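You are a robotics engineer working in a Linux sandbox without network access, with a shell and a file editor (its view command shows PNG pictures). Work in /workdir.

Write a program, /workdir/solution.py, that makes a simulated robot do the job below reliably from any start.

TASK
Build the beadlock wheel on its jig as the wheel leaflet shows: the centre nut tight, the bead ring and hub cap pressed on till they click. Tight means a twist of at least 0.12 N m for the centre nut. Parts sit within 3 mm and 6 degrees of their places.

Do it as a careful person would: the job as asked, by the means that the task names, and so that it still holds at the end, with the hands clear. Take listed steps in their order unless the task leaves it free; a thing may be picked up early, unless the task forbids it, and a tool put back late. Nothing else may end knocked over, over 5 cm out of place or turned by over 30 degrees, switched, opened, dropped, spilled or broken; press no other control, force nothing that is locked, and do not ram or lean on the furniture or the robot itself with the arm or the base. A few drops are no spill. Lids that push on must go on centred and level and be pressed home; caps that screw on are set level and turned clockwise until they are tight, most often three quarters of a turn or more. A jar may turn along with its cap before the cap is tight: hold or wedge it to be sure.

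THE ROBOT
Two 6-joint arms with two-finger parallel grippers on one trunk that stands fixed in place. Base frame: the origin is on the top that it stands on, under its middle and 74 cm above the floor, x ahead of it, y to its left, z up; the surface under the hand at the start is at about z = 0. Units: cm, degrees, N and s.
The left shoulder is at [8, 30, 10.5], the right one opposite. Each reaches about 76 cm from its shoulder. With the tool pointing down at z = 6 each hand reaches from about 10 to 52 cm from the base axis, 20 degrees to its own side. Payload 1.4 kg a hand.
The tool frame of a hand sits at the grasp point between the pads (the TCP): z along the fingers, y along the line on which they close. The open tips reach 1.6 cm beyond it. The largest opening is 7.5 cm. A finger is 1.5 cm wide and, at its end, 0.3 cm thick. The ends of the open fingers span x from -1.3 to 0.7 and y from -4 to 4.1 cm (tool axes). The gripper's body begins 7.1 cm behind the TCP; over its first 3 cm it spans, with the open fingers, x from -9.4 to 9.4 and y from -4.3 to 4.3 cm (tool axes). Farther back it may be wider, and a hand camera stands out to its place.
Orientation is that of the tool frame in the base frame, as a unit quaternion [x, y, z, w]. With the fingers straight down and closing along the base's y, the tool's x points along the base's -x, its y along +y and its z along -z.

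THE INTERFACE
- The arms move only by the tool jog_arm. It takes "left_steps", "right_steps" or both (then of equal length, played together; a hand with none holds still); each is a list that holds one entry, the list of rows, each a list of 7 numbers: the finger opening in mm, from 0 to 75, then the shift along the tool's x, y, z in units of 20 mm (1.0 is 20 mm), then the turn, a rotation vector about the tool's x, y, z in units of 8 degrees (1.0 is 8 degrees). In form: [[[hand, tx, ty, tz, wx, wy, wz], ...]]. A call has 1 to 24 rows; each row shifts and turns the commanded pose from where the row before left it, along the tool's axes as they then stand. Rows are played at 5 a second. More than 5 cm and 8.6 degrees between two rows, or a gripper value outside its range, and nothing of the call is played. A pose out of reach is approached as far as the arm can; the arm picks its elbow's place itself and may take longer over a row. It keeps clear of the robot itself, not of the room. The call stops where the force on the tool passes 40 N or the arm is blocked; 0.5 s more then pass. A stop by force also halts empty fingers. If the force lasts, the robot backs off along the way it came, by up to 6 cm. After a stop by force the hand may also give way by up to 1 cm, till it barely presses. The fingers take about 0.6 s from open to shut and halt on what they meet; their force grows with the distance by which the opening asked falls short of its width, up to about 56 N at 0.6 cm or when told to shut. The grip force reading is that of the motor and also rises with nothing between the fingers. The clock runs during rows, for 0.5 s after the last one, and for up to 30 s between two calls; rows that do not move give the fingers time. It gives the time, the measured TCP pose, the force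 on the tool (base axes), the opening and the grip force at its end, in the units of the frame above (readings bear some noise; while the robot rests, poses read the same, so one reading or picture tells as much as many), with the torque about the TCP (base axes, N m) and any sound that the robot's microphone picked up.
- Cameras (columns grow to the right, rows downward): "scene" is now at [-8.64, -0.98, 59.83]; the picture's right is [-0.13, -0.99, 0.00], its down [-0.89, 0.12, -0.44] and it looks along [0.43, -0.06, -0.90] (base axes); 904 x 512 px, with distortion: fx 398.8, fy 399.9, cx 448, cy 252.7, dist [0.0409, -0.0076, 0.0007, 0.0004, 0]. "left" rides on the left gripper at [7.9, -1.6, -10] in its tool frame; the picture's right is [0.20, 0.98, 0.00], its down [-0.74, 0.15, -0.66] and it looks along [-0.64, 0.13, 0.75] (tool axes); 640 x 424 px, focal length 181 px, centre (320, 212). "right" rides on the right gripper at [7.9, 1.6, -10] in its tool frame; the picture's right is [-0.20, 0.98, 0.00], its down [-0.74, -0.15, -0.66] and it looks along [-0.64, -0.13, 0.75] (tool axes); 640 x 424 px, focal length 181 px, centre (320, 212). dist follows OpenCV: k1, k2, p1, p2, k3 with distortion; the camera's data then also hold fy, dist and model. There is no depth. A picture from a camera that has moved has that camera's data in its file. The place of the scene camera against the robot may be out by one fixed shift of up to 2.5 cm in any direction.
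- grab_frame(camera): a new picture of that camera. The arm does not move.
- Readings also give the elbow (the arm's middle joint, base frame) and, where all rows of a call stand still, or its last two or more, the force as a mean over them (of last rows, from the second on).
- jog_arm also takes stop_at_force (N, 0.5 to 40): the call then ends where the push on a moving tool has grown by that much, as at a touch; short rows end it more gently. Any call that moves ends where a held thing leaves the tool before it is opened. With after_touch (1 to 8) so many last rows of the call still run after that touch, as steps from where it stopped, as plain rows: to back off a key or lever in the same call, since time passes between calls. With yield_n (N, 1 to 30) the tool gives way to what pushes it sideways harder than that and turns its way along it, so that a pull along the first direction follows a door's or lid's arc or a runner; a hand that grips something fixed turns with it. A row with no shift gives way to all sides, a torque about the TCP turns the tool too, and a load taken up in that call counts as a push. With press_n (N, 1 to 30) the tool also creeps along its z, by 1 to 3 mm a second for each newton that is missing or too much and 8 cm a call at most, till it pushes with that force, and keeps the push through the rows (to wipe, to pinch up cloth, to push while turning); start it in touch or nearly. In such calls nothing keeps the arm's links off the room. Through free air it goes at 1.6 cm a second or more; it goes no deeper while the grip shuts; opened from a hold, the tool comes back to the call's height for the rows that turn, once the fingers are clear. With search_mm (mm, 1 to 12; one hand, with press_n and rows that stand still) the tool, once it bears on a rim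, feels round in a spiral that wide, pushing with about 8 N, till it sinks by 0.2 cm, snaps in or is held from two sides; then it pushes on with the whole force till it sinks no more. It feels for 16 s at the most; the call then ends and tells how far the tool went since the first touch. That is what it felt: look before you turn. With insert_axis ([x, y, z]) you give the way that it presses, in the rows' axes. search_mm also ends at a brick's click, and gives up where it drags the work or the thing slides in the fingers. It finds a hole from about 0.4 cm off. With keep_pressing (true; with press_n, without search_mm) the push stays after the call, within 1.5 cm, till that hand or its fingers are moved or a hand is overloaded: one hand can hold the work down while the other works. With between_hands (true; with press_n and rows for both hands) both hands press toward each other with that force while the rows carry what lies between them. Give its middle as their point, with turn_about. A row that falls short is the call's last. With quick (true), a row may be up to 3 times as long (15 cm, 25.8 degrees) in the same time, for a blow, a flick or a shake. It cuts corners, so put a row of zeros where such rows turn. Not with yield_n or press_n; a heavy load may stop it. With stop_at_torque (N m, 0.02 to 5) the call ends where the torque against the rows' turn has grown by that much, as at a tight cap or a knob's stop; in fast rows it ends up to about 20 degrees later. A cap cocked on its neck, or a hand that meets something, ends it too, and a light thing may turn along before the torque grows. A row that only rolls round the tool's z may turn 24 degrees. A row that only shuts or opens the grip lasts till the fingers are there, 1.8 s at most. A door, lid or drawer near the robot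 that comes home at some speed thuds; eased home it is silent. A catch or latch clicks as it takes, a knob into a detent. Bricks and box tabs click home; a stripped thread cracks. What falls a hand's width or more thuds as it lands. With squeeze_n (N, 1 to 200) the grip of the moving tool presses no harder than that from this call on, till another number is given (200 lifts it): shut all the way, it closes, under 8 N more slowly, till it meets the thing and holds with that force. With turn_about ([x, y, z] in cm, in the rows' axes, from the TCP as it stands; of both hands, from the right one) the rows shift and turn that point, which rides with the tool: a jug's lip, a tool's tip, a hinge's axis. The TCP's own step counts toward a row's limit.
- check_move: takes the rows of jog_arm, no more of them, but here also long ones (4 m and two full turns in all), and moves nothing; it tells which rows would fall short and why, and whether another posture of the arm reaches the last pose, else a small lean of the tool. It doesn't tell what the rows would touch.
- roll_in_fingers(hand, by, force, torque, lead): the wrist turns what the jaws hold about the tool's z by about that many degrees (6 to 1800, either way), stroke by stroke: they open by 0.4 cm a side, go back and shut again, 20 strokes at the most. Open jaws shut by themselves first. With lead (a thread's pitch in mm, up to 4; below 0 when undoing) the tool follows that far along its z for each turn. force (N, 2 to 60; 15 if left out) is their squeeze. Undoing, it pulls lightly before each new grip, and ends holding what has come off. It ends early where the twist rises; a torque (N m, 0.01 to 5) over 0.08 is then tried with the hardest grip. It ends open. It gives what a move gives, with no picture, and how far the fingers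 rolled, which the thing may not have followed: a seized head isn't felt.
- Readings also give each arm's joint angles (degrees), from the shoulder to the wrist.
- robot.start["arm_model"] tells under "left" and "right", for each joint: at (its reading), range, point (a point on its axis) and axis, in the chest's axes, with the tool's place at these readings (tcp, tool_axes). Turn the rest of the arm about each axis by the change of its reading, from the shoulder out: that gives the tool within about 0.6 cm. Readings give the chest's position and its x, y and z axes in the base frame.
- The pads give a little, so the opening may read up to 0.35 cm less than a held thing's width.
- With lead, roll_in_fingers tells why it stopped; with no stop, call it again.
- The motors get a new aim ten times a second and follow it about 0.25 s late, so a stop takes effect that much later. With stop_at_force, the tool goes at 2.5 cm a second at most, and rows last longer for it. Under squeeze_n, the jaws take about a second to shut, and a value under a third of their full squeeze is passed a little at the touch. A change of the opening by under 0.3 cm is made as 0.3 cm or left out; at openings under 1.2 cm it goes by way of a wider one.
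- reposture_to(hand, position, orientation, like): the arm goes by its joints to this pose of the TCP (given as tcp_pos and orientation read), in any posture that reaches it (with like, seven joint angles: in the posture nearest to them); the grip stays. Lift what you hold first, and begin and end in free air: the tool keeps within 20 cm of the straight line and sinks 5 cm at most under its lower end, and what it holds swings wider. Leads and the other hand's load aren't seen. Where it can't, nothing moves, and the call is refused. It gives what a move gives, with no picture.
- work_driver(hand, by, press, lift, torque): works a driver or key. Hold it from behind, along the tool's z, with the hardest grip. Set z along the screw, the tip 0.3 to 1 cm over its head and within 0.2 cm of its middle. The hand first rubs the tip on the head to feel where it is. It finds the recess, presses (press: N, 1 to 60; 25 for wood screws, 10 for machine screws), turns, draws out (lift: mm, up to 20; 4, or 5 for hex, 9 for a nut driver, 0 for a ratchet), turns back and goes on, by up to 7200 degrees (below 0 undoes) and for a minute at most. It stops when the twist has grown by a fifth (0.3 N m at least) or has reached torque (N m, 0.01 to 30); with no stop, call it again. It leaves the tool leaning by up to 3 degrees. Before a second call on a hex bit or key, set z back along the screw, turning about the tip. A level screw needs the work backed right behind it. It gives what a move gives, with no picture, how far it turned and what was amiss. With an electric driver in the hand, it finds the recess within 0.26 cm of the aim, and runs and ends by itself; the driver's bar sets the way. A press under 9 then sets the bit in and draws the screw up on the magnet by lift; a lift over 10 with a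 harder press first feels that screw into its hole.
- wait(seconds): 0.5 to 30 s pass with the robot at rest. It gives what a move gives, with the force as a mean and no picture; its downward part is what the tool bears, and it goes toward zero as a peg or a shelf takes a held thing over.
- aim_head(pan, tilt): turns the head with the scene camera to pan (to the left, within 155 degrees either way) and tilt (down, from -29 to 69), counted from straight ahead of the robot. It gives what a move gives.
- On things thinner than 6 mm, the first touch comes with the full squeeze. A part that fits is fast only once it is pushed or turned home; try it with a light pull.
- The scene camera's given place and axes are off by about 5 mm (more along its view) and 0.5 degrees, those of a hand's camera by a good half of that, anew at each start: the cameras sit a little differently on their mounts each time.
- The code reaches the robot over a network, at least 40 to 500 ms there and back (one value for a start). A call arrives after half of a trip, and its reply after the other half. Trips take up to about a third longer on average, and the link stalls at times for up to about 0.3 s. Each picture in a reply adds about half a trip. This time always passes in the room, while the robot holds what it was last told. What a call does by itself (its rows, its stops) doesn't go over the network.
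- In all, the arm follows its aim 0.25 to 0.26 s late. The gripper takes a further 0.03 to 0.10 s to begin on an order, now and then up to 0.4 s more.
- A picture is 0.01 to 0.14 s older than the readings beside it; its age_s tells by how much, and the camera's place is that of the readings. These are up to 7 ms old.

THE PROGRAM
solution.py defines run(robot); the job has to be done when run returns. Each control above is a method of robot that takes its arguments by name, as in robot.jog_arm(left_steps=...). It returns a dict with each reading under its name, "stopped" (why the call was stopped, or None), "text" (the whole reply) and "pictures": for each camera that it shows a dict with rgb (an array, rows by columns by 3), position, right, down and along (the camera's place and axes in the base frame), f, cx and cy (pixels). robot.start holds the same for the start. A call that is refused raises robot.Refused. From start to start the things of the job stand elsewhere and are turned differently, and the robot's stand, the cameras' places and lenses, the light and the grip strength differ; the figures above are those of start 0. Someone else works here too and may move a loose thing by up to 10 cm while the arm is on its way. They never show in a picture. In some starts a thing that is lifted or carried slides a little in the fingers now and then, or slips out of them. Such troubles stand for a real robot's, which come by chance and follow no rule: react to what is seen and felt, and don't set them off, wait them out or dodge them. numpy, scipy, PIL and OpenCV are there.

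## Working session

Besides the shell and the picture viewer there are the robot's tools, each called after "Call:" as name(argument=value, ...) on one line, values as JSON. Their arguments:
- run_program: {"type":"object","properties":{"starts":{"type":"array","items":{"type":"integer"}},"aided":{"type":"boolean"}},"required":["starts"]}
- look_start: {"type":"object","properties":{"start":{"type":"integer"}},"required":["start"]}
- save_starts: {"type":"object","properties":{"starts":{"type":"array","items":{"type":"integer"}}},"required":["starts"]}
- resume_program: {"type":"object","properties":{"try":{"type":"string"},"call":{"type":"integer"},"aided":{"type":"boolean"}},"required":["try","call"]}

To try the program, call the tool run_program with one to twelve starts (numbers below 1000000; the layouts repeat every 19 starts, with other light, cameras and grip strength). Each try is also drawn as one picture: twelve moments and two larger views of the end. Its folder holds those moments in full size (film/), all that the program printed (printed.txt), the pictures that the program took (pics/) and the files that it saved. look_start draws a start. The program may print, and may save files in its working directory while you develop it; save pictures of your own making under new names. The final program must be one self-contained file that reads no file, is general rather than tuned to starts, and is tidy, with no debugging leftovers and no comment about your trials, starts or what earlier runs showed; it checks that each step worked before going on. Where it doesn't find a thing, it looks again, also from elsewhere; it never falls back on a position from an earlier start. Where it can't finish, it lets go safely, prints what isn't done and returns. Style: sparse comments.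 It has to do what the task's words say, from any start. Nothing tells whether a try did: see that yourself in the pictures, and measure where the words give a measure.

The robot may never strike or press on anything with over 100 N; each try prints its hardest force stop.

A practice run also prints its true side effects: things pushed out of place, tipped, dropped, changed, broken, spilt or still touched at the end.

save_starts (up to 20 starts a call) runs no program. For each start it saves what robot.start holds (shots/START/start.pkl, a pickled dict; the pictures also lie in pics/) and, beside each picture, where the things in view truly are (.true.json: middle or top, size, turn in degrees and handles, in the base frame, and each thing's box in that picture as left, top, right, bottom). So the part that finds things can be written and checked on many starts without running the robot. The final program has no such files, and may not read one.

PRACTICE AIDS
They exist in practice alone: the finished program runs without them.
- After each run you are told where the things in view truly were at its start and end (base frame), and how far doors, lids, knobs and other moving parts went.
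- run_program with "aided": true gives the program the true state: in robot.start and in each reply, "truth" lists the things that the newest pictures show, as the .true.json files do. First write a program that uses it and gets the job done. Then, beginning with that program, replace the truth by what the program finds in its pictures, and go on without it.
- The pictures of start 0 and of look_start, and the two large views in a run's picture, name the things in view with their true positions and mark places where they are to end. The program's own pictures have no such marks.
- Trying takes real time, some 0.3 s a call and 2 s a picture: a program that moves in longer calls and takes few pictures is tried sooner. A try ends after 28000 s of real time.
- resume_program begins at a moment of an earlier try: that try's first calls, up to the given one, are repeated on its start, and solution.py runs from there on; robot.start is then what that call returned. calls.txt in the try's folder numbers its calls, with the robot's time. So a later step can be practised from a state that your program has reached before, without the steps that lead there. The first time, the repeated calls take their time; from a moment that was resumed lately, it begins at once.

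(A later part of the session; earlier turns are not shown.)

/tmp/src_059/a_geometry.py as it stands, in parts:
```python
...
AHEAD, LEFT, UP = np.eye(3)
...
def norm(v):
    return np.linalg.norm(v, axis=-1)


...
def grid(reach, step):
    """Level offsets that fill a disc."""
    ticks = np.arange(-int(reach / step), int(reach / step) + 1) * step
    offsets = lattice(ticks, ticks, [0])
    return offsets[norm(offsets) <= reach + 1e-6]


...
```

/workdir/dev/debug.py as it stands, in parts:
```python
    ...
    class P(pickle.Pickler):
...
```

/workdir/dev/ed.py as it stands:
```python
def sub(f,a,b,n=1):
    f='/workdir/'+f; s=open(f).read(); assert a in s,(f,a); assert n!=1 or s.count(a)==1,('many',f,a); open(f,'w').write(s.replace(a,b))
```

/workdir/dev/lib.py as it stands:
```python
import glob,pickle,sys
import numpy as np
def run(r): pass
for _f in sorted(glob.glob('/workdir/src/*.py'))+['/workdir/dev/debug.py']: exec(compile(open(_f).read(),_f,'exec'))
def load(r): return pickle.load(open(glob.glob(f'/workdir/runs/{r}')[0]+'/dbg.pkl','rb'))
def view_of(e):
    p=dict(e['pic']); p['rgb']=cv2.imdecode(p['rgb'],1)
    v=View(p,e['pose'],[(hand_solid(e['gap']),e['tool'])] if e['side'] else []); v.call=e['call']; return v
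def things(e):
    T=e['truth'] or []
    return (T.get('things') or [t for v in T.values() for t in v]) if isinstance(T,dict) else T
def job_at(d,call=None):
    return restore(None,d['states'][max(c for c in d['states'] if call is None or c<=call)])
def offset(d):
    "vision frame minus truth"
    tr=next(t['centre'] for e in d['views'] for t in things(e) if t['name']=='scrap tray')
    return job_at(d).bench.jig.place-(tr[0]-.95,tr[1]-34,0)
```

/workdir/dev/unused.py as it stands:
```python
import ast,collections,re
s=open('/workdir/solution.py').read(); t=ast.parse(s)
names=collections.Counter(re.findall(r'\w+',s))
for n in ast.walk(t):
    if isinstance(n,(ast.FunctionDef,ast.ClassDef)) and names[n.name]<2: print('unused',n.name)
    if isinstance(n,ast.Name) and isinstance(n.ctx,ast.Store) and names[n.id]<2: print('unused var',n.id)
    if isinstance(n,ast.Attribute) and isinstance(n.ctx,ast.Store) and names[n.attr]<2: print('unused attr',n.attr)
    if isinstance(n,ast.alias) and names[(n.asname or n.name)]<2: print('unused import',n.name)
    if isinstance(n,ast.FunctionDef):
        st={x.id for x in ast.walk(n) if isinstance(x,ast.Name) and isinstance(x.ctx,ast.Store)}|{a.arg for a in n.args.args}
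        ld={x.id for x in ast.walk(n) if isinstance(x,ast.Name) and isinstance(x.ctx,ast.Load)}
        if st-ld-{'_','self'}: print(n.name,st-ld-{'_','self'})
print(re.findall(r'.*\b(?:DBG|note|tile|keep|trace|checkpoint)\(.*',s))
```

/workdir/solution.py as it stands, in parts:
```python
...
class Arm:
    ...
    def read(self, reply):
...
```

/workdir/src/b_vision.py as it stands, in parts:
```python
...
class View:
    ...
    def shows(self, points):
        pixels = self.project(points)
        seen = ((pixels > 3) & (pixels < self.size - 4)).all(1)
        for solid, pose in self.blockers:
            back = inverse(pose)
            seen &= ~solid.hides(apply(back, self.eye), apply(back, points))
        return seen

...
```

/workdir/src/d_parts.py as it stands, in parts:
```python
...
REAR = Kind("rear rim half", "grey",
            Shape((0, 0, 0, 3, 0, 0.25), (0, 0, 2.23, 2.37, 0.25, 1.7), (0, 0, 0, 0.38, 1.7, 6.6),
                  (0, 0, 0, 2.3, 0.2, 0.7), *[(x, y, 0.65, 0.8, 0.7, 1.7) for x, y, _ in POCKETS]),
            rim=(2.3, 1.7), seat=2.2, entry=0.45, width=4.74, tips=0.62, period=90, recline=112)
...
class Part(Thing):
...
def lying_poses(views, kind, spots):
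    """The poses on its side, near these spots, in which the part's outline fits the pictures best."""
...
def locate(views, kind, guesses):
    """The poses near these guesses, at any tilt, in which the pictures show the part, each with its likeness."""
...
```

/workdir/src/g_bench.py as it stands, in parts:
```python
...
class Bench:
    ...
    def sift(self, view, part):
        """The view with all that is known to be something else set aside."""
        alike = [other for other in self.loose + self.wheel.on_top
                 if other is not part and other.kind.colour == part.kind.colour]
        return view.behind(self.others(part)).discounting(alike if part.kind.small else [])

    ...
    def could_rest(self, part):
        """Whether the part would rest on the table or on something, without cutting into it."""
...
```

```bash
cd /workdir/dev && cat > t5.py <<'P'
from lib import *
import time
d=load('063_start85'); b=job_at(d,69).bench; part=next(p for p in b.loose if p.kind is REAR); b.room.things.remove(part)
mid=np.array([43.7,-9.7,1.6])+offset(d)
for c in map(int,sys.argv[1:]):
    V=[b.sift(view_of(e),part) for e in [e for e in d['views'] if e['call']<=c][-4:]]
    spots=b.jig.place*(1,1,0)+grid(36,3); seen=sum(v.shows(spots+3*UP)&(norm(spots-v.eye)<34) for v in V); near=norm(spots-mid)<6
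    t=time.time(); P=lying_poses(V,REAR,spots[near]); t=time.time()-t
    p,s=max(locate(V,REAR,P[:1]),key=lambda e:e[1]); q=Part(REAR,p)
    print(c,'spots',(seen>2).sum(),'seen near',seen[near],'dist',[round(norm(v.eye-mid)) for v in V],q.middle-mid,round(s,2),b.could_rest(q),b.could_rest(Part(REAR,P[0])),round(t/near.sum(),2),flush=True)
P
(timeout 70 python3 t5.py 78 88 147 158 > /tmp/a.txt 2>&1 & timeout 70 python3 t5.py 167 178 249 260 > /tmp/b.txt 2>&1; wait); cat /tmp/a.txt /tmp/b.txt
```

```text
78 spots 54 seen near [3 4 1 2 3 4 0 1 1 2 0 1 1] dist [35, 27, 26, 33] [ 0.17 -0.17  0.03] 0.26 True True 0.62
167 spots 48 seen near [0 0 0 0 0 0 0 0 0 0 0 0 0] dist [46, 36, 35, 22] [ 1.03 -6.65 -1.89] 0.09 False True 0.76
178 spots 66 seen near [4 3 3 3 3 2 2 2 2 1 2 2 1] dist [33, 26, 31, 36] [-0.17 -0.17  0.04] 0.26 True True 0.64
```

```bash
cd /workdir/dev && python3 -c "
from ed import sub
sub('src/g_bench.py','0.25 if found.propped','0.32 if found.propped')" && cd .. && ./build.sh final && cp solution.py /tmp/solution_064.py && diff /tmp/solution_059.py solution.py; awk 'length>120' solution.py; python3 -m pyflakes solution.py 2>/dev/null; cd dev; timeout 20 python3 unused.py
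```

```text
2092 solution.py
250a251,257
>     def coarse(self, factor):
>         """The same view with larger pixels, for a rough search of edges."""
>         view = copy.copy(self)
>         view.image = cv2.resize(self.image, None, fx=1 / factor, fy=1 / factor, interpolation=cv2.INTER_AREA)
>         view.focal, view.centre, view.size = self.focal / factor, (self.centre + 0.5) / factor - 0.5, self.size / factor
>         return view
> 
313,314c320,321
<     def search(self, shape, pose, offsets, toll=0.0):
<         """The best of the pose's shifted copies, and its agreement less a toll on the shift."""
---
>     def scan(self, shape, pose, offsets):
>         """The agreement of each of the pose's shifted copies."""
317c324
<             return pose, 0.0
---
>             return np.zeros(len(offsets))
319c326,331
<         scores = self.agreement(self.project(apply(pose, local[::skip]) + offsets[:, None]), normals[::skip])
---
>         return self.agreement(self.project(apply(pose, local[::skip]) + offsets[:, None]), normals[::skip])
> 
>     def search(self, shape, pose, offsets, toll=0.0):
>         """The best of the pose's shifted copies, and its agreement less a toll on the shift."""
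>         if not (scores := self.scan(shape, pose, offsets)).any():
>             return pose, 0.0
651c663
<             rim=(2.3, 1.7), seat=2.2, entry=0.45, width=4.74, tips=0.62, period=90)
---
>             rim=(2.3, 1.7), seat=2.2, entry=0.45, width=4.74, tips=0.62, period=90, recline=112)
707a720,724
>     def propped(self):
>         """A toppled rear half rests on its flange's edge and its stud's tip."""
>         return self.kind is REAR and self.toppled
> 
>     @property
816a834,844
> def lying_poses(views, kind, spots):
>     """The poses on its side, near these spots, in which the part's outline fits the pictures best."""
>     views, offsets, found = [view.coarse(2) for view in views], grid(2.2, 0.3), []
>     for tip in compass(24) * kind.recline:
>         lying = laid_flat(kind, frame(turn=tip))
>         for spot in spots:
>             scores = sum(view.scan(kind.shape, nudged(lying, spot), offsets) for view in views)
>             found.append((nudged(lying, spot + offsets[scores.argmax()]), scores.max()))
>     return [pose for pose, _ in sorted(found, key=lambda entry: -entry[1])[:30]]
> 
> 
1034,1035c1062,1063
<         """The pose at another height, tipped outward as far as the arm needs, with its load over the same spot."""
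<         across = unit(np.cross(pose[:3, 3] - arm.base, UP))
---
>         """The pose at another height, tipped as far as the arm needs, with its load over the same spot."""
>         outward, downward = unit(np.cross(pose[:3, 3] - arm.base, UP)), unit(np.cross(UP, pose[:3, 2]))
1038,1040c1066,1068
<         for pitch in range(0, 70, 2):
<             swing = (rotation(pitch * across) @ lever - lever) * (1, 1, 0)
<             tipped = nudged(pose, (z - pose[2, 3]) * UP - swing, pitch * across)
---
>         for axis, pitch in itertools.product((outward, downward), range(0, 70, 2)):
>             swing = (rotation(pitch * axis) @ lever - lever) * (1, 1, 0)
>             tipped = nudged(pose, (z - pose[2, 3]) * UP - swing, pitch * axis)
1433c1461,1462
<         borne = (part.kind.small or self.is_free(part.pose, part.kind)) if lies_flat else gap < 0.9
---
>         has_room = part.kind.small or part.propped or self.is_free(part.pose, part.kind)
>         borne = has_room if lies_flat else gap < 0.9
1455a1485,1488
>         if kind is REAR:
>             spots = self.jig.place * (1, 1, 0) + grid(36, 3)
>             seen = sum(view.shows(spots + 3 * UP) & (norm(spots - view.eye) < 34) for view in views)
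>             poses = lying_poses(views, kind, spots[seen > 2]) + poses
1463c1496
<             likely = score > (0.09 if found.perched else 0.17)
---
>             likely = score > (0.09 if found.perched else 0.32 if found.propped else 0.17)
1592a1626,1631
>     def regrasp_cost(self, lying):
>         """How awkward it would be to take a lying part from the side of its top, so as to stand it up."""
>         yaw = heading(lying.pose[:, 2])
>         grasps = [frame(lying.waist, turn) @ frame(-PAD) for turn in (tool_turn(yaw + 180, 39), tool_turn(yaw, -39))]
>         return min(self.cost(arm, grasp, self.look_rise) for arm in self.bench.workers for grasp in grasps)
> 
1595a1635
>         rocks_back = max(self.kind.recline - 90, 0)
1600c1640
<             if (lean := min(tilt, abs(tilt - self.kind.recline))) < 21:
---
>             if (lean := min(max(tilt - rocks_back, 0), abs(tilt - self.kind.recline))) < 21:
1604a1645,1646
>                 if cost < best[0] and (resting := Part(self.kind, pose @ grip)).propped:
>                     cost += self.regrasp_cost(resting)
1807a1850,1855
>     def leave(self, arm):
>         """Sets the part down right where it is, on whatever is under it."""
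>         arm.move(nudged(arm.pose, -max(self.room.clearance(arm, arm.pose), 0) * UP), 0.4, free=False)
>         self.part.pose, self.part.lost = arm.pose @ arm.grip, True
>         self.let_go(arm)
> 
1963a2012
>         self.unloadings = 0
1997c2046,2049
<                 if abs(arm.gap - part.width) < 0.6:
---
>                 self.unloadings += 1
>                 if abs(arm.gap - part.width) > 0.6:
>                     arm.load, part.pose, part.lost = None, arm.pose @ arm.grip, True
>                 elif self.unloadings < 3:
2000c2052
<                     arm.load, part.pose, part.lost = None, arm.pose @ arm.grip, True
---
>                     Handling(self.bench, part).leave(arm)
2004a2057
>         self.unloadings = 0
['                    tangents.append(np.tile(UP, (len(heights), 1)))', '                tangents.append(np.tile(unit(b - a), (len(points[-1]), 1)))', '        weights = np.triu(np.tile([0, 1.4, 1.0, 0.45, 0.4, 0.8], (6, 1))) * 0.0981', '    wave = np.tile(np.exp(6j * np.radians(heading(spokes.T))), 7)']
```

Call:
run_program(starts=[190,191,192,193,194])

```text
start 190: the program ran to its end; ended at 1109 s after 469 calls; force stops 0; side effects: none; picture: runs/064_start190/film.png
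truly, at the start (base frame, cm): rear rim half middle [32.8, 15.9, 3.3], turned -74.0 degrees; brass weight middle [32.5, -8.9, 1.1], turned 11.0 degrees; brass weight middle [34.1, -4.5, 1.1], turned -111.0 degrees; brass weight middle [18.6, 0.1, 1.1], turned -89.0 degrees; brass weight middle [34.2, -25.6, 1.1], turned -179.0 degrees; inner ring middle [9.7, 6.4, 1.3], turned -72.0 degrees; crawler tyre middle [45.9, 16.9, 2.0], turned -179.0 degrees; front rim half middle [39.4, 2.5, 1.0], turned -169.0 degrees; bead ring middle [48.2, 4.0, 0.5], turned 155.0 degrees; centre nut middle [12.5, -11.5, 0.5], turned -163.0 degrees; hub cap middle [41.9, -5.8, 0.6], turned -73.0 degrees; thumb nut middle [42.2, 36.9, 0.6], turned -90.0 degrees; thumb nut middle [42.2, 41.9, 0.6], turned -90.0 degrees; scrap tray middle [30.2, 37.9, 1.1], turned -90.0 degrees; gearbox cover middle [41.7, 52.4, 1.7], turned -90.0 degrees; gearbox leaflet middle [63.1, 53.4, 13.3], turned -90.0 degrees
truly, at the end (base frame, cm): rear rim half middle [29.2, 3.9, 5.5], turned -90.0 degrees; brass weight middle [28.1, 2.8, 4.0], turned 16.0 degrees; brass weight middle [30.2, 4.9, 4.0], turned -111.0 degrees; inner ring middle [29.2, 3.8, 3.8], turned -74.0 degrees; crawler tyre middle [29.3, 3.8, 4.5], turned 150.0 degrees; front rim half middle [29.2, 3.8, 6.1], turned -158.0 degrees; bead ring middle [29.2, 3.8, 7.0], turned 48.0 degrees; centre nut middle [29.2, 3.9, 7.6], turned -133.0 degrees; hub cap middle [29.2, 3.9, 8.8], turned -46.0 degrees; scrap tray middle [30.2, 37.9, 1.1], turned -90.0 degrees; thumb nut middle [42.2, 36.9, 0.6], turned -90.0 degrees; thumb nut middle [42.2, 41.9, 0.6], turned -90.0 degrees; gearbox cover middle [41.7, 52.4, 1.7], turned -90.0 degrees
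Trouble: stopped in row 8 (right hand): the held thing left the tool; the commanded pose is now the measured one.
The wheel is built.

start 191: the program ran to its end; ended at 1018 s after 443 calls; force stops 0; side effects: none; picture: runs/064_start191/film.png
truly, at the start (base frame, cm): rear rim half middle [44.6, -46.6, 3.3], turned -96.0 degrees; brass weight middle [37.4, -42.9, 1.1], turned -75.0 degrees; brass weight middle [28.6, -27.7, 1.1], turned -169.0 degrees; brass weight middle [33.1, -45.4, 1.1], turned 6.0 degrees; brass weight middle [32.9, -24.8, 1.1], turned 17.0 degrees; inner ring middle [11.8, -10.4, 1.3], turned 78.0 degrees; crawler tyre middle [38.9, -15.1, 2.0], turned -93.0 degrees; front rim half middle [14.5, -53.4, 1.0], turned 60.0 degrees; bead ring middle [26.2, -48.7, 0.5], turned -144.0 degrees; centre nut middle [42.7, -36.6, 0.5], turned 167.0 degrees; hub cap middle [38.8, -39.4, 0.6], turned 13.0 degrees; output gear middle [37.2, 30.4, 0.9], turned -90.0 degrees; gearbox cover middle [41.7, 12.4, 1.7], turned -90.0 degrees; gearbox leaflet middle [63.1, 13.4, 13.3], turned -90.0 degrees; thumb nut middle [42.2, 1.9, 0.6], turned -90.0 degrees; thumb nut middle [42.2, -3.1, 0.6], turned -90.0 degrees
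truly, at the end (base frame, cm): crawler tyre middle [29.2, -36.1, 4.5], turned -111.0 degrees; front rim half middle [29.2, -36.1, 6.1], turned 91.0 degrees; bead ring middle [29.2, -36.1, 7.0], turned -100.0 degrees; centre nut middle [29.2, -36.1, 7.6], turned 153.0 degrees; hub cap middle [29.2, -36.1, 8.8], turned -16.0 degrees; output gear middle [37.2, 30.4, 0.9], turned -90.0 degrees; gearbox cover middle [41.7, 12.4, 1.7], turned -90.0 degrees; scrap tray middle [30.2, -2.1, 1.1], turned -90.0 degrees; thumb nut middle [42.2, -3.1, 0.6], turned -90.0 degrees; thumb nut middle [42.2, 1.9, 0.6], turned -90.0 degrees; wheel leaflet middle [60.3, -41.2, 13.3], turned -90.0 degrees; gearbox leaflet middle [63.1, 13.4, 13.3], turned -90.0 degrees
Trouble: stopped in row 6 (right hand): the held thing left the tool; the commanded pose is now the measured one.
The wheel is built.

start 192: the program ran to its end; ended at 1010 s after 476 calls; force stops 0; side effects: none; picture: runs/064_start192/film.png
truly, at the start (base frame, cm): rear rim half middle [24.3, -11.2, 3.3], turned 50.0 degrees; brass weight middle [22.3, -1.3, 1.1], turned 158.0 degrees; brass weight middle [32.3, -4.3, 1.1], turned 96.0 degrees; brass weight middle [35.6, 12.2, 1.1], turned 177.0 degrees; brass weight middle [41.1, 13.5, 1.1], turned 42.0 degrees; inner ring middle [23.9, 14.0, 1.3], turned -82.0 degrees; crawler tyre middle [35.9, 22.9, 2.0], turned 82.0 degrees; front rim half middle [41.6, 1.3, 1.0], turned -82.0 degrees; bead ring middle [16.7, 5.1, 0.5], turned 43.0 degrees; centre nut middle [40.3, 9.2, 0.5], turned -20.0 degrees; hub cap middle [25.9, -19.9, 0.6], turned -166.0 degrees; thumb nut middle [42.2, 36.9, 0.6], turned -90.0 degrees; thumb nut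 middle [42.2, 41.9, 0.6], turned -90.0 degrees; scrap tray middle [30.2, 37.9, 1.1], turned -90.0 degrees; gearbox cover middle [41.7, 52.4, 1.7], turned -90.0 degrees; gearbox leaflet middle [63.1, 53.4, 13.3], turned -90.0 degrees
truly, at the end (base frame, cm): rear rim half middle [29.2, 4.0, 5.5], turned 90.0 degrees; brass weight middle [30.3, 5.0, 4.0], turned -91.0 degrees; inner ring middle [29.3, 3.9, 3.8], turned -171.0 degrees; crawler tyre middle [29.3, 4.0, 4.5], turned 88.0 degrees; front rim half middle [29.3, 3.9, 6.1], turned -152.0 degrees; bead ring middle [29.3, 3.9, 7.0], turned -28.0 degrees; centre nut middle [29.2, 4.0, 7.6], turned -33.0 degrees; hub cap middle [29.2, 4.0, 8.8], turned -88.0 degrees; scrap tray middle [30.2, 37.9, 1.1], turned -90.0 degrees; thumb nut middle [42.2, 36.9, 0.6], turned -90.0 degrees; thumb nut middle [42.2, 41.9, 0.6], turned -90.0 degrees; gearbox cover middle [41.7, 52.4, 1.7], turned -90.0 degrees
The wheel is built.

start 193: the program ran to its end; ended at 956 s after 476 calls; force stops 0; side effects: none; picture: runs/064_start193/film.png
truly, at the start (base frame, cm): rear rim half middle [39.7, -0.7, 3.3], turned -73.0 degrees; brass weight middle [15.9, 11.2, 1.1], turned -148.0 degrees; brass weight middle [34.7, -11.1, 1.1], turned 156.0 degrees; brass weight middle [31.6, -16.7, 1.1], turned 167.0 degrees; brass weight middle [47.2, 1.1, 1.1], turned 132.0 degrees; inner ring middle [26.2, 20.9, 1.3], turned -162.0 degrees; crawler tyre middle [43.7, 23.3, 2.0], turned -180.0 degrees; front rim half middle [11.4, -2.9, 1.0], turned -140.0 degrees; bead ring middle [38.3, 9.1, 0.5], turned 73.0 degrees; centre nut middle [46.1, 9.0, 0.5], turned -32.0 degrees; hub cap middle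 [31.0, -13.4, 0.6], turned 68.0 degrees; thumb nut middle [42.2, 36.9, 0.6], turned -90.0 degrees; thumb nut middle [42.2, 41.9, 0.6], turned -90.0 degrees; scrap tray middle [30.2, 37.9, 1.1], turned -90.0 degrees; gearbox cover middle [41.7, 52.4, 1.7], turned -90.0 degrees; gearbox leaflet middle [63.1, 53.4, 13.3], turned -90.0 degrees
truly, at the end (base frame, cm): rear rim half middle [29.2, 3.9, 5.5], turned 0.0 degrees; brass weight middle [30.3, 5.0, 4.0], turned 127.0 degrees; inner ring middle [29.3, 3.9, 3.8], turned 140.0 degrees; crawler tyre middle [29.3, 3.9, 4.5], turned 180.0 degrees; front rim half middle [29.3, 4.0, 6.1], turned -89.0 degrees; bead ring middle [29.3, 4.0, 7.0], turned 30.0 degrees; centre nut middle [29.2, 3.9, 7.6], turned -105.0 degrees; hub cap middle [29.2, 3.9, 8.8], turned 100.0 degrees; scrap tray middle [30.2, 37.9, 1.1], turned -90.0 degrees; thumb nut middle [42.2, 36.9, 0.6], turned -90.0 degrees; thumb nut middle [42.2, 41.9, 0.6], turned -90.0 degrees; gearbox cover middle [41.7, 52.4, 1.7], turned -90.0 degrees
Trouble: stopped in row 9 (left hand): the held thing left the tool; the commanded pose is now the measured one.
The wheel is built.

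start 194: the program ran to its end; ended at 1138 s after 511 calls; force stops 0; side effects: none; picture: runs/064_start194/film.png
truly, at the start (base frame, cm): rear rim half middle [16.8, -18.3, 3.3], turned -143.0 degrees; brass weight middle [36.7, -10.8, 1.1], turned 14.0 degrees; brass weight middle [41.0, -13.5, 1.1], turned -80.0 degrees; brass weight middle [29.3, 7.8, 1.1], turned -10.0 degrees; brass weight middle [22.4, 8.5, 1.1], turned -174.0 degrees; inner ring middle [4.7, 10.9, 1.3], turned -80.0 degrees; crawler tyre middle [39.0, 4.3, 2.0], turned -173.0 degrees; front rim half middle [22.3, -31.4, 1.0], turned 86.0 degrees; bead ring middle [33.7, 20.1, 0.5], turned 139.0 degrees; centre nut middle [29.6, -17.8, 0.5], turned 65.0 degrees; hub cap middle [32.4, -13.6, 0.6], turned 43.0 degrees; thumb nut middle [37.2, 31.9, 0.6], turned -90.0 degrees; thumb nut middle [37.2, 36.9, 0.6], turned -90.0 degrees; scrap tray middle [25.2, 32.9, 1.1], turned -90.0 degrees; gearbox cover middle [36.7, 47.4, 1.7], turned -90.0 degrees; gearbox leaflet middle [58.1, 48.4, 13.3], turned -90.0 degrees
truly, at the end (base frame, cm): rear rim half middle [24.2, -1.1, 5.5], turned -180.0 degrees; brass weight middle [23.1, -2.2, 4.0], turned 11.0 degrees; inner ring middle [24.2, -1.2, 3.8], turned -123.0 degrees; crawler tyre middle [24.2, -1.2, 4.5], turned 160.0 degrees; front rim half middle [24.1, -1.2, 6.1], turned 66.0 degrees; bead ring middle [24.1, -1.2, 7.0], turned 42.0 degrees; centre nut middle [24.2, -1.1, 7.6], turned 84.0 degrees; hub cap middle [24.2, -1.1, 8.8], turned 57.0 degrees; scrap tray middle [25.2, 32.9, 1.1], turned -90.0 degrees; thumb nut middle [37.2, 31.9, 0.6], turned -90.0 degrees; thumb nut middle [37.2, 36.9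, 0.6], turned -90.0 degrees; gearbox cover middle [36.7, 47.4, 1.7], turned -90.0 degrees; gearbox leaflet middle [58.1, 48.4, 13.3], turned -90.0 degrees; output gear middle [32.2, 65.4, 0.9], turned -90.0 degrees; wheel leaflet middle [57.3, -5.9, 13.3], turned -90.0 degrees
Trouble: stopped in row 7 (right hand): the held thing left the tool; the commanded pose is now the measured one.
Trouble: stopped in row 11 (left hand): the held thing left the tool; the commanded pose is now the measured one.
The wheel is built.
```

Call:
run_program(starts=[195,196,197,198,199])

```text
start 195: the program ran to its end; ended at 1236 s after 596 calls; force stops 0; side effects: none; picture: runs/065_start195/film.png
truly, at the start (base frame, cm): rear rim half middle [10.7, -1.3, 3.3], turned -31.0 degrees; brass weight middle [24.0, -17.7, 1.1], turned 97.0 degrees; brass weight middle [17.3, -4.7, 1.1], turned -91.0 degrees; brass weight middle [13.7, 8.1, 1.1], turned -61.0 degrees; brass weight middle [35.1, -21.3, 1.1], turned 2.0 degrees; inner ring middle [2.4, 10.2, 1.3], turned 131.0 degrees; crawler tyre middle [37.3, 21.2, 2.0], turned -104.0 degrees; front rim half middle [40.4, 7.7, 1.0], turned 140.0 degrees; bead ring middle [16.1, -12.6, 0.5], turned 40.0 degrees; centre nut middle [35.1, -7.7, 0.5], turned 102.0 degrees; hub cap middle [38.1, 1.0, 0.6], turned 91.0 degrees; thumb nut middle [37.2, 36.9, 0.6], turned -90.0 degrees; thumb nut middle [37.2, 41.9, 0.6], turned -90.0 degrees; scrap tray middle [25.2, 37.9, 1.1], turned -90.0 degrees; gearbox cover middle [36.7, 52.4, 1.7], turned -90.0 degrees; gearbox leaflet middle [58.1, 53.4, 13.3], turned -90.0 degrees
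truly, at the end (base frame, cm): rear rim half middle [24.2, 3.9, 5.5], turned 0.0 degrees; brass weight middle [25.2, 4.9, 4.0], turned 151.0 degrees; inner ring middle [24.2, 3.9, 3.8], turned 145.0 degrees; crawler tyre middle [24.2, 3.8, 4.5], turned -149.0 degrees; front rim half middle [24.2, 3.9, 6.1], turned 95.0 degrees; bead ring middle [24.2, 3.9, 6.9], turned 118.0 degrees; centre nut middle [24.2, 3.9, 7.6], turned 62.0 degrees; hub cap middle [24.2, 3.9, 8.8], turned 65.0 degrees; scrap tray middle [25.2, 37.9, 1.1], turned -90.0 degrees; thumb nut middle [37.2, 36.9, 0.6], turned -90.0 degrees; thumb nut middle [37.2, 41.9, 0.6], turned -90.0 degrees; gearbox cover middle [36.7, 52.4, 1.7], turned -90.0 degrees; gearbox leaflet middle [58.1, 53.4, 13.3], turned -90.0 degrees
Trouble: the bead ring did not click.
Trouble: the bead ring is not between the fingers.
The wheel is built.

start 196: the program ran to its end; ended at 895 s after 568 calls; force stops 0; side effects: none; picture: runs/065_start196/film.png
truly, at the start (base frame, cm): rear rim half middle [18.5, 16.5, 3.3], turned 40.0 degrees; brass weight middle [31.4, -1.3, 1.1], turned -33.0 degrees; brass weight middle [19.6, -8.9, 1.1], turned 163.0 degrees; brass weight middle [13.5, -13.0, 1.1], turned -103.0 degrees; brass weight middle [6.1, -15.3, 1.1], turned -5.0 degrees; inner ring middle [37.9, 24.4, 1.3], turned -14.0 degrees; crawler tyre middle [35.9, 12.6, 2.0], turned 91.0 degrees; front rim half middle [41.4, -1.5, 1.0], turned 3.0 degrees; bead ring middle [33.9, -16.1, 0.5], turned -107.0 degrees; centre nut middle [19.5, 8.7, 0.5], turned 55.0 degrees; hub cap middle [14.3, -1.0, 0.6], turned -112.0 degrees; thumb nut middle [37.2, 31.9, 0.6], turned -90.0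 degrees; thumb nut middle [37.2, 36.9, 0.6], turned -90.0 degrees; scrap tray middle [25.2, 32.9, 1.1], turned -90.0 degrees; gearbox cover middle [36.7, 47.4, 1.7], turned -90.0 degrees; gearbox leaflet middle [58.1, 48.4, 13.3], turned -90.0 degrees
truly, at the end (base frame, cm): rear rim half middle [24.2, -1.1, 5.5], turned 0.0 degrees; brass weight middle [25.2, -0.1, 4.0], turned 7.0 degrees; brass weight middle [23.1, -2.2, 4.0], turned -63.0 degrees; inner ring middle [24.1, -1.2, 3.8], turned -60.0 degrees; crawler tyre middle [24.1, -1.3, 4.5], turned 71.0 degrees; front rim half middle [24.2, -1.2, 6.1], turned 15.0 degrees; bead ring middle [24.2, -1.2, 7.0], turned -94.0 degrees; centre nut middle [24.2, -1.1, 7.6], turned -30.0 degrees; hub cap middle [24.2, -1.1, 8.8], turned 98.0 degrees; scrap tray middle [25.2, 32.9, 1.1], turned -90.0 degrees; thumb nut middle [37.2, 31.9, 0.6], turned -90.0 degrees; thumb nut middle [37.2, 36.9, 0.6], turned -90.0 degrees; gearbox cover middle [36.7, 47.4, 1.7], turned -90.0 degrees; gearbox leaflet middle [58.1, 48.4, 13.3], turned -90.0 degrees; output gear middle [32.2, 65.4, 0.9], turned -90.0 degrees
Trouble: the tyre slid in the fingers.
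The wheel is built.

start 197: the program ran to its end; ended at 1056 s after 462 calls; force stops 0; side effects: none; picture: runs/065_start197/film.png
truly, at the start (base frame, cm): rear rim half middle [15.0, 2.8, 3.3], turned 175.0 degrees; brass weight middle [14.9, 13.7, 1.1], turned 70.0 degrees; brass weight middle [31.9, -14.2, 1.1], turned 148.0 degrees; brass weight middle [41.2, -23.2, 1.1], turned 163.0 degrees; brass weight middle [29.9, -7.2, 1.1], turned -114.0 degrees; inner ring middle [37.8, 8.5, 1.3], turned -155.0 degrees; crawler tyre middle [40.0, 21.3, 2.0], turned 10.0 degrees; front rim half middle [48.1, 6.2, 1.0], turned -150.0 degrees; bead ring middle [44.9, -7.5, 0.5], turned 125.0 degrees; centre nut middle [19.2, -12.3, 0.5], turned 93.0 degrees; hub cap middle [25.8, -22.3, 0.6], turned 49.0 degrees; thumb nut middle [42.2, 36.9, 0.6], turned -90.0 degrees; thumb nut middle [42.2, 41.9, 0.6], turned -90.0 degrees; scrap tray middle [30.2, 37.9, 1.1], turned -90.0 degrees; gearbox cover middle [41.7, 52.4, 1.7], turned -90.0 degrees; gearbox leaflet middle [63.1, 53.4, 13.3], turned -90.0 degrees
truly, at the end (base frame, cm): rear rim half middle [29.2, 3.9, 5.5], turned 180.0 degrees; brass weight middle [28.1, 2.9, 4.0], turned 152.0 degrees; brass weight middle [30.2, 5.0, 4.0], turned -117.0 degrees; inner ring middle [29.2, 3.9, 3.8], turned -170.0 degrees; crawler tyre middle [29.2, 3.9, 4.5], turned 24.0 degrees; front rim half middle [29.1, 4.0, 6.1], turned -175.0 degrees; bead ring middle [29.1, 4.0, 7.0], turned 139.0 degrees; centre nut middle [29.2, 3.9, 7.6], turned 126.0 degrees; hub cap middle [29.1, 4.0, 8.9], turned 124.0 degrees; scrap tray middle [30.2, 37.9, 1.1], turned -90.0 degrees; thumb nut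 middle [42.2, 36.9, 0.6], turned -90.0 degrees; gearbox cover middle [41.7, 52.4, 1.7], turned -90.0 degrees
Trouble: stopped in row 7 (left hand): the held thing left the tool; the commanded pose is now the measured one.
The wheel is built.

start 198: the program ran to its end; ended at 906 s after 430 calls; force stops 0; side effects: none; picture: runs/065_start198/film.png
truly, at the start (base frame, cm): rear rim half middle [25.9, 24.2, 3.3], turned -49.0 degrees; brass weight middle [50.3, 2.9, 1.1], turned 28.0 degrees; brass weight middle [12.2, -0.4, 1.1], turned 123.0 degrees; brass weight middle [33.8, -5.5, 1.1], turned 169.0 degrees; brass weight middle [48.6, -17.3, 1.1], turned -1.0 degrees; inner ring middle [15.4, 9.5, 1.3], turned 115.0 degrees; crawler tyre middle [38.4, 23.8, 2.0], turned 180.0 degrees; front rim half middle [30.2, 12.1, 1.0], turned 12.0 degrees; bead ring middle [32.4, -24.0, 0.5], turned 144.0 degrees; centre nut middle [19.4, -3.3, 0.5], turned -57.0 degrees; hub cap middle [18.5, 0.7, 0.6], turned 24.0 degrees; thumb nut middle [42.2, 36.9, 0.6], turned -90.0 degrees; thumb nut middle [42.2, 41.9, 0.6], turned -90.0 degrees; scrap tray middle [30.2, 37.9, 1.1], turned -90.0 degrees; gearbox cover middle [41.7, 52.4, 1.7], turned -90.0 degrees; gearbox leaflet middle [63.1, 53.4, 13.3], turned -90.0 degrees
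truly, at the end (base frame, cm): brass weight middle [28.1, 2.9, 4.0], turned 173.0 degrees; inner ring middle [29.2, 3.9, 3.8], turned 113.0 degrees; crawler tyre middle [29.3, 3.9, 4.5], turned 178.0 degrees; front rim half middle [29.2, 3.9, 6.1], turned 0.0 degrees; bead ring middle [29.2, 3.9, 7.0], turned -172.0 degrees; centre nut middle [29.2, 3.9, 7.6], turned -148.0 degrees; hub cap middle [29.2, 3.9, 8.9], turned 38.0 degrees; scrap tray middle [30.2, 37.9, 1.1], turned -90.0 degrees; thumb nut middle [42.2, 36.9, 0.6], turned -90.0 degrees; gearbox cover middle [41.7, 52.4, 1.7], turned -90.0 degrees
The wheel is built.

start 199: the program ran to its end; ended at 992 s after 461 calls; force stops 0; side effects: none; picture: runs/065_start199/film.png
truly, at the start (base frame, cm): rear rim half middle [26.0, -10.9, 3.3], turned 85.0 degrees; brass weight middle [17.5, -2.9, 1.1], turned -66.0 degrees; brass weight middle [23.4, -23.3, 1.1], turned -5.0 degrees; brass weight middle [44.3, 3.2, 1.1], turned -98.0 degrees; brass weight middle [27.0, -24.3, 1.1], turned 167.0 degrees; inner ring middle [14.8, 3.2, 1.3], turned 135.0 degrees; crawler tyre middle [43.7, 23.2, 2.0], turned 51.0 degrees; front rim half middle [44.9, -20.3, 1.0], turned -36.0 degrees; bead ring middle [17.2, 16.8, 0.5], turned -4.0 degrees; centre nut middle [39.3, -12.3, 0.5], turned 58.0 degrees; hub cap middle [47.8, -8.9, 0.6], turned 109.0 degrees; thumb nut middle [42.2, 36.9, 0.6], turned -90.0 degrees; thumb nut middle [42.2, 41.9, 0.6], turned -90.0 degrees; scrap tray middle [30.2, 37.9, 1.1], turned -90.0 degrees; gearbox cover middle [41.7, 52.4, 1.7], turned -90.0 degrees; gearbox leaflet middle [63.1, 53.4, 13.3], turned -90.0 degrees
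truly, at the end (base frame, cm): rear rim half middle [29.2, 3.9, 5.5], turned 90.0 degrees; brass weight middle [30.3, 4.9, 4.0], turned 76.0 degrees; inner ring middle [29.2, 3.9, 3.8], turned 163.0 degrees; crawler tyre middle [29.2, 3.9, 4.5], turned 19.0 degrees; front rim half middle [29.1, 3.8, 6.1], turned 21.0 degrees; bead ring middle [29.1, 3.8, 7.0], turned -51.0 degrees; centre nut middle [29.2, 3.9, 7.6], turned 71.0 degrees; hub cap middle [29.2, 3.9, 8.9], turned 134.0 degrees; scrap tray middle [30.2, 37.9, 1.1], turned -90.0 degrees; thumb nut middle [42.2, 36.9, 0.6], turned -90.0 degrees; thumb nut middle [42.2, 41.9, 0.6], turned -90.0 degrees; gearbox cover middle [41.7, 52.4, 1.7], turned -90.0 degrees
Trouble: the rear rim half is not where it was.
The wheel is built.
```

```bash
cd /workdir; cmp solution.py /tmp/solution_064.py && echo same; grep -c -E "#dbg|pickle|open\(" solution.py; python3 - <<'P'
import glob,cv2,json,numpy as np
runs=sorted(glob.glob('runs/06[45]_start*'))
J={190:(29.2,3.9),191:(29.2,-36.1),192:(29.2,3.9),193:(29.2,3.9),194:(24.2,-1.1),195:(24.2,3.9),196:(24.2,-1.1),197:(29.2,3.9),198:(29.2,3.9),199:(29.2,3.9)}
ims=[]
for r in runs:
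    im=cv2.imread(sorted(glob.glob(r+'/film/*.png'))[-1]); im=cv2.resize(im,(640,362)); cv2.putText(im,r[-3:],(4,20),0,.7,(0,255,255),2); ims.append(im)
ims+= [ims[0]*0]*2
cv2.imwrite('v/a.png',np.vstack([np.hstack(ims[i:i+3]) for i in range(0,12,3)]))
print(open(sorted(glob.glob(runs[0]+'/pics/*left.json'))[5]).read()[:500])
P
```

```text
same
0
{"position": [26.52, 15.72, 15.24], "right": [0.98, 0.1624, -0.1149], "down": [0.1365, -0.1288, 0.9822], "along": [0.1448, -0.9783, -0.1484], "f": 180.8, "cx": 320.0, "cy": 212.0, "age_s": 0.027}
```

View /workdir/v/a.png

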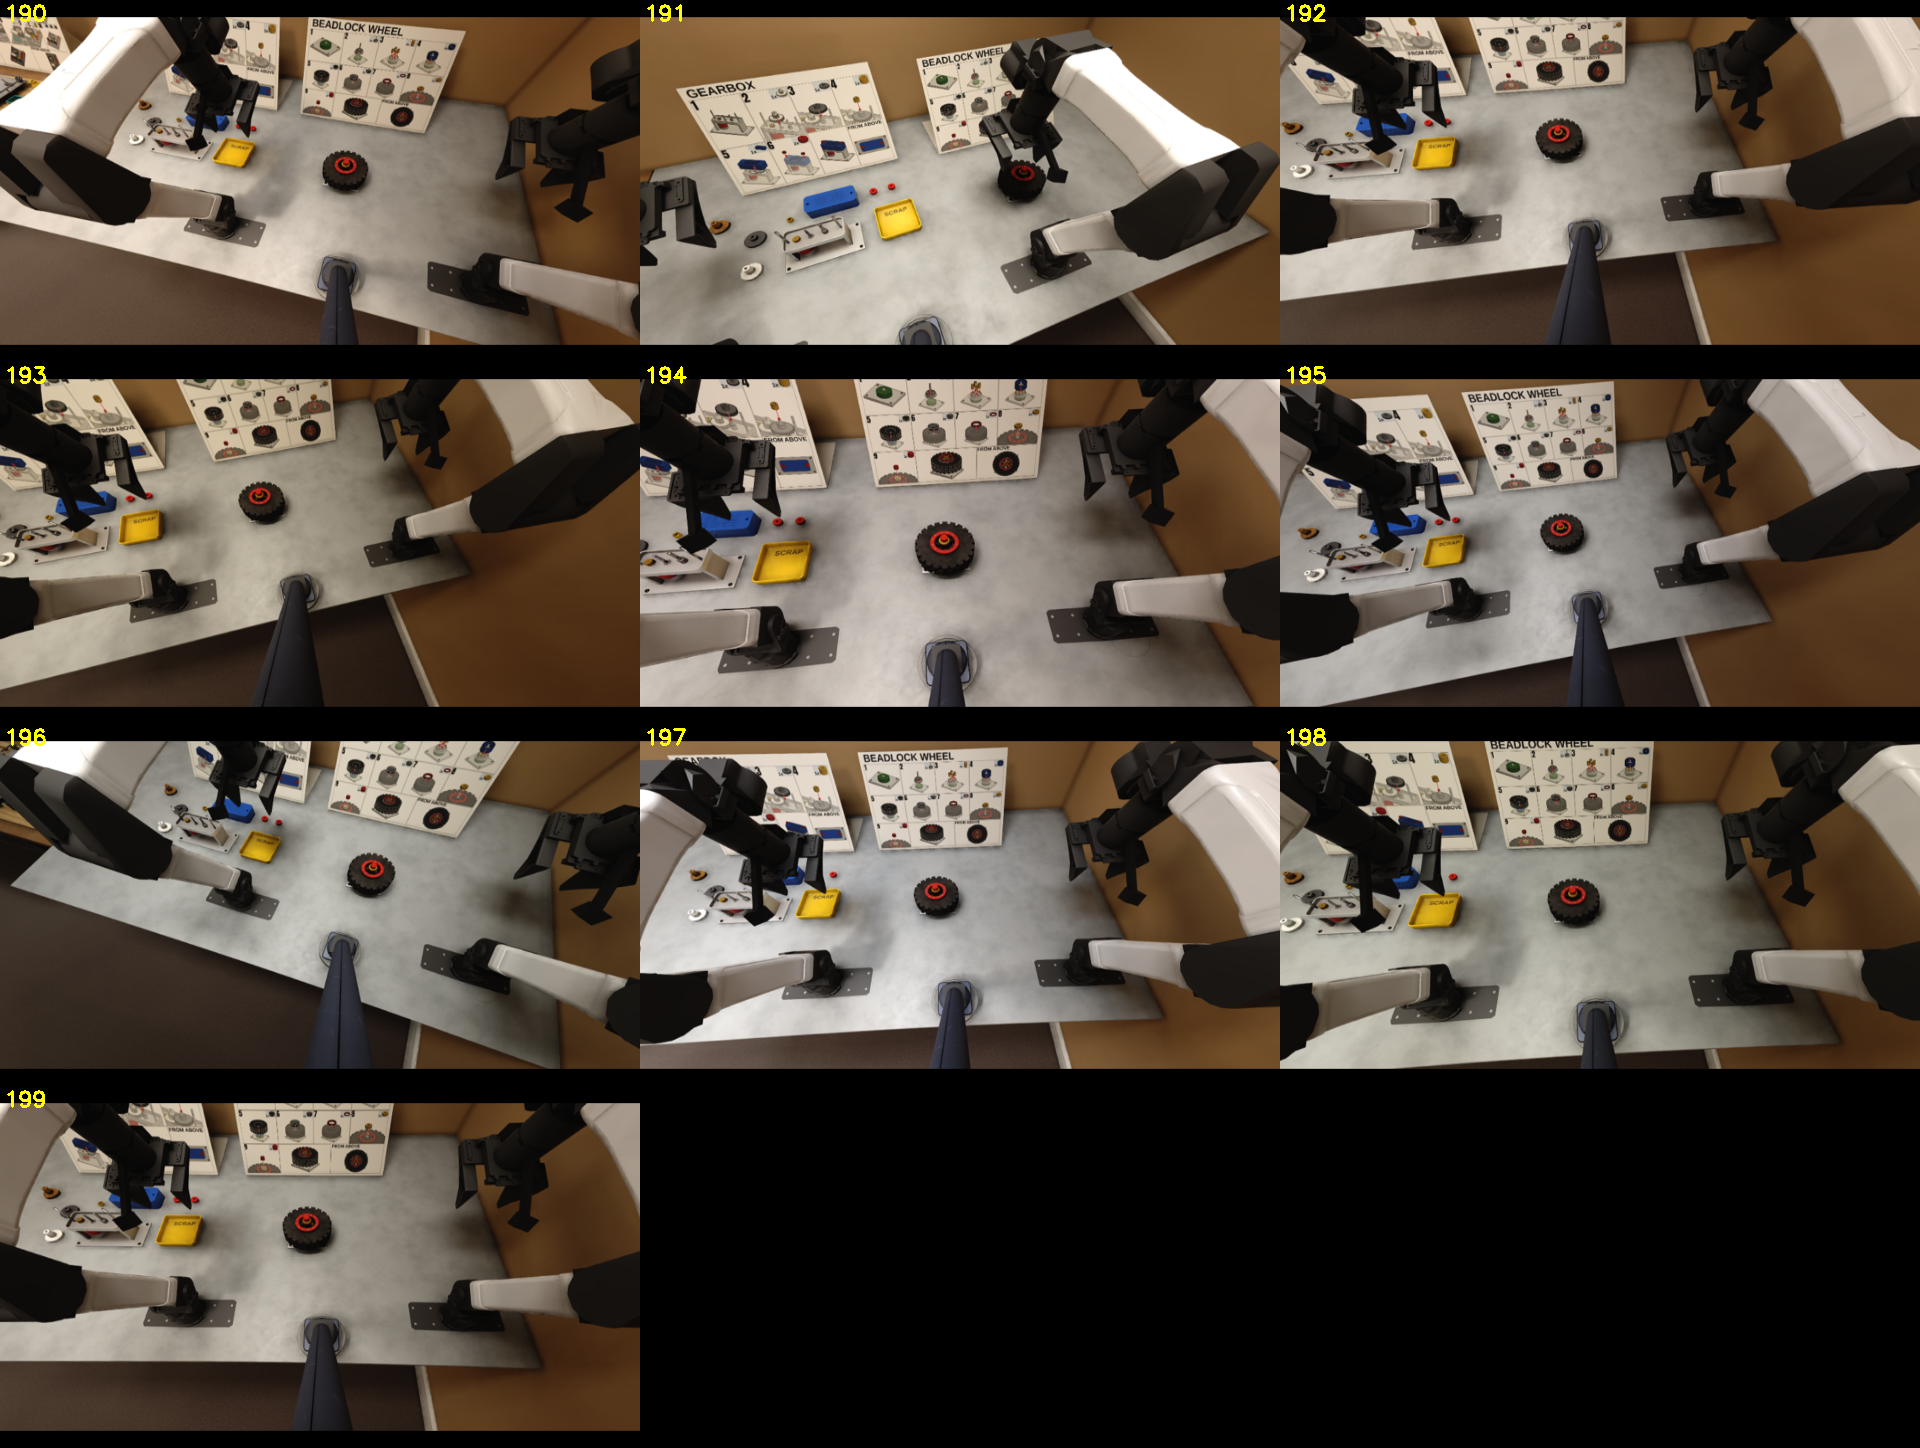

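```bash
cd /workdir && python3 - <<'P'
import glob,cv2,numpy as np,os
ims=[]
for r in sorted(glob.glob('runs/06[45]_start*')):
    best=(-1,None,None)
    for f in sorted(glob.glob(r+'/pics/*.png')):
        if 'scene' in f: continue
        im=cv2.imread(f)[110:270,240:400]; b,g,rr=np.moveaxis(im.astype(float)+3,2,0)
        s=min(((b<.55*g)&(g<1.05*rr)&(g>.6*rr)&(rr>90))[30:130,40:120].sum()*2,((rr<.65*b)&(b>35))[30:130,40:120].sum())
        if s>best[0]: best=(s,im,os.path.basename(f))
    im=cv2.resize(best[1],(320,320),interpolation=cv2.INTER_CUBIC); im=(255*(im/255)**.7).astype('u1'); cv2.putText(im,r[-3:]+' '+best[2][:5],(4,18),0,.55,(0,255,255),2); ims.append(im)
cv2.imwrite('v/a.png',np.vstack([np.hstack(ims[:5]),np.hstack(ims[5:])]))
P
```

```text
(no output)
```

View /workdir/v/a.png

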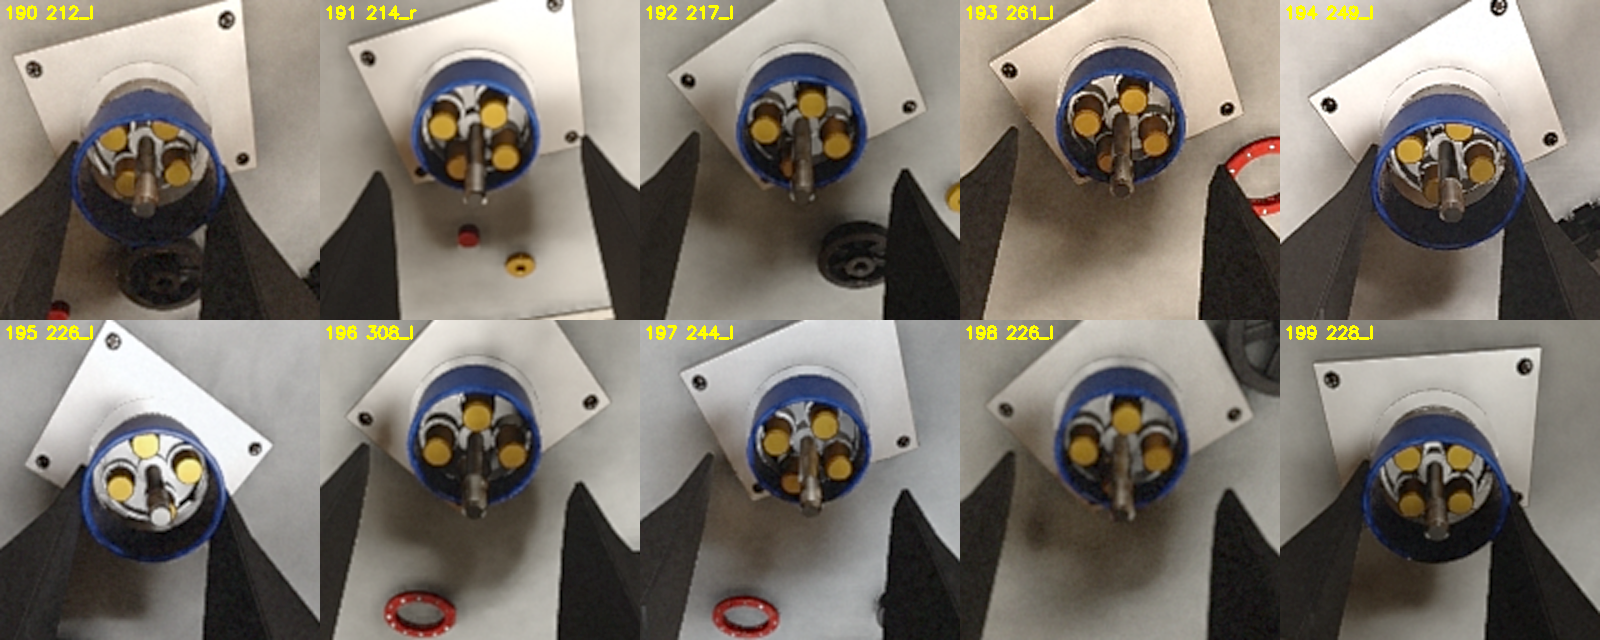

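```bash
cd /workdir && python3 - <<'P'
import glob,cv2,numpy as np,os
rows=[]
for s,n in ((192,217),(195,226),(196,306),(198,226)):
    L=[]
    for f in sorted(glob.glob(f'runs/06[45]_start{s}/pics/*.png')):
        k=int(os.path.basename(f)[:3])
        if 'scene' in f or k>=n-20: continue
        im=cv2.imread(f)[110:270,240:400]; b,g,rr=np.moveaxis(im.astype(float)+3,2,0)
        L.append((((b<.6*g)&(g<1.05*rr)&(g>.6*rr)&(rr>60))[30:130,40:120].sum(),k,im))
    row=[]
    for _,k,im in sorted(sorted(L,key=lambda e:-e[0])[:6],key=lambda e:e[1]):
        im=cv2.resize(im,(240,240),interpolation=cv2.INTER_CUBIC); im=(255*(im/255)**.7).astype('u1'); cv2.putText(im,f'{s} {k}',(4,18),0,.55,(0,255,255),2); row.append(im)
    rows.append(np.hstack(row))
cv2.imwrite('v/a.png',np.vstack(rows))
P
```

```text
(no output)
```

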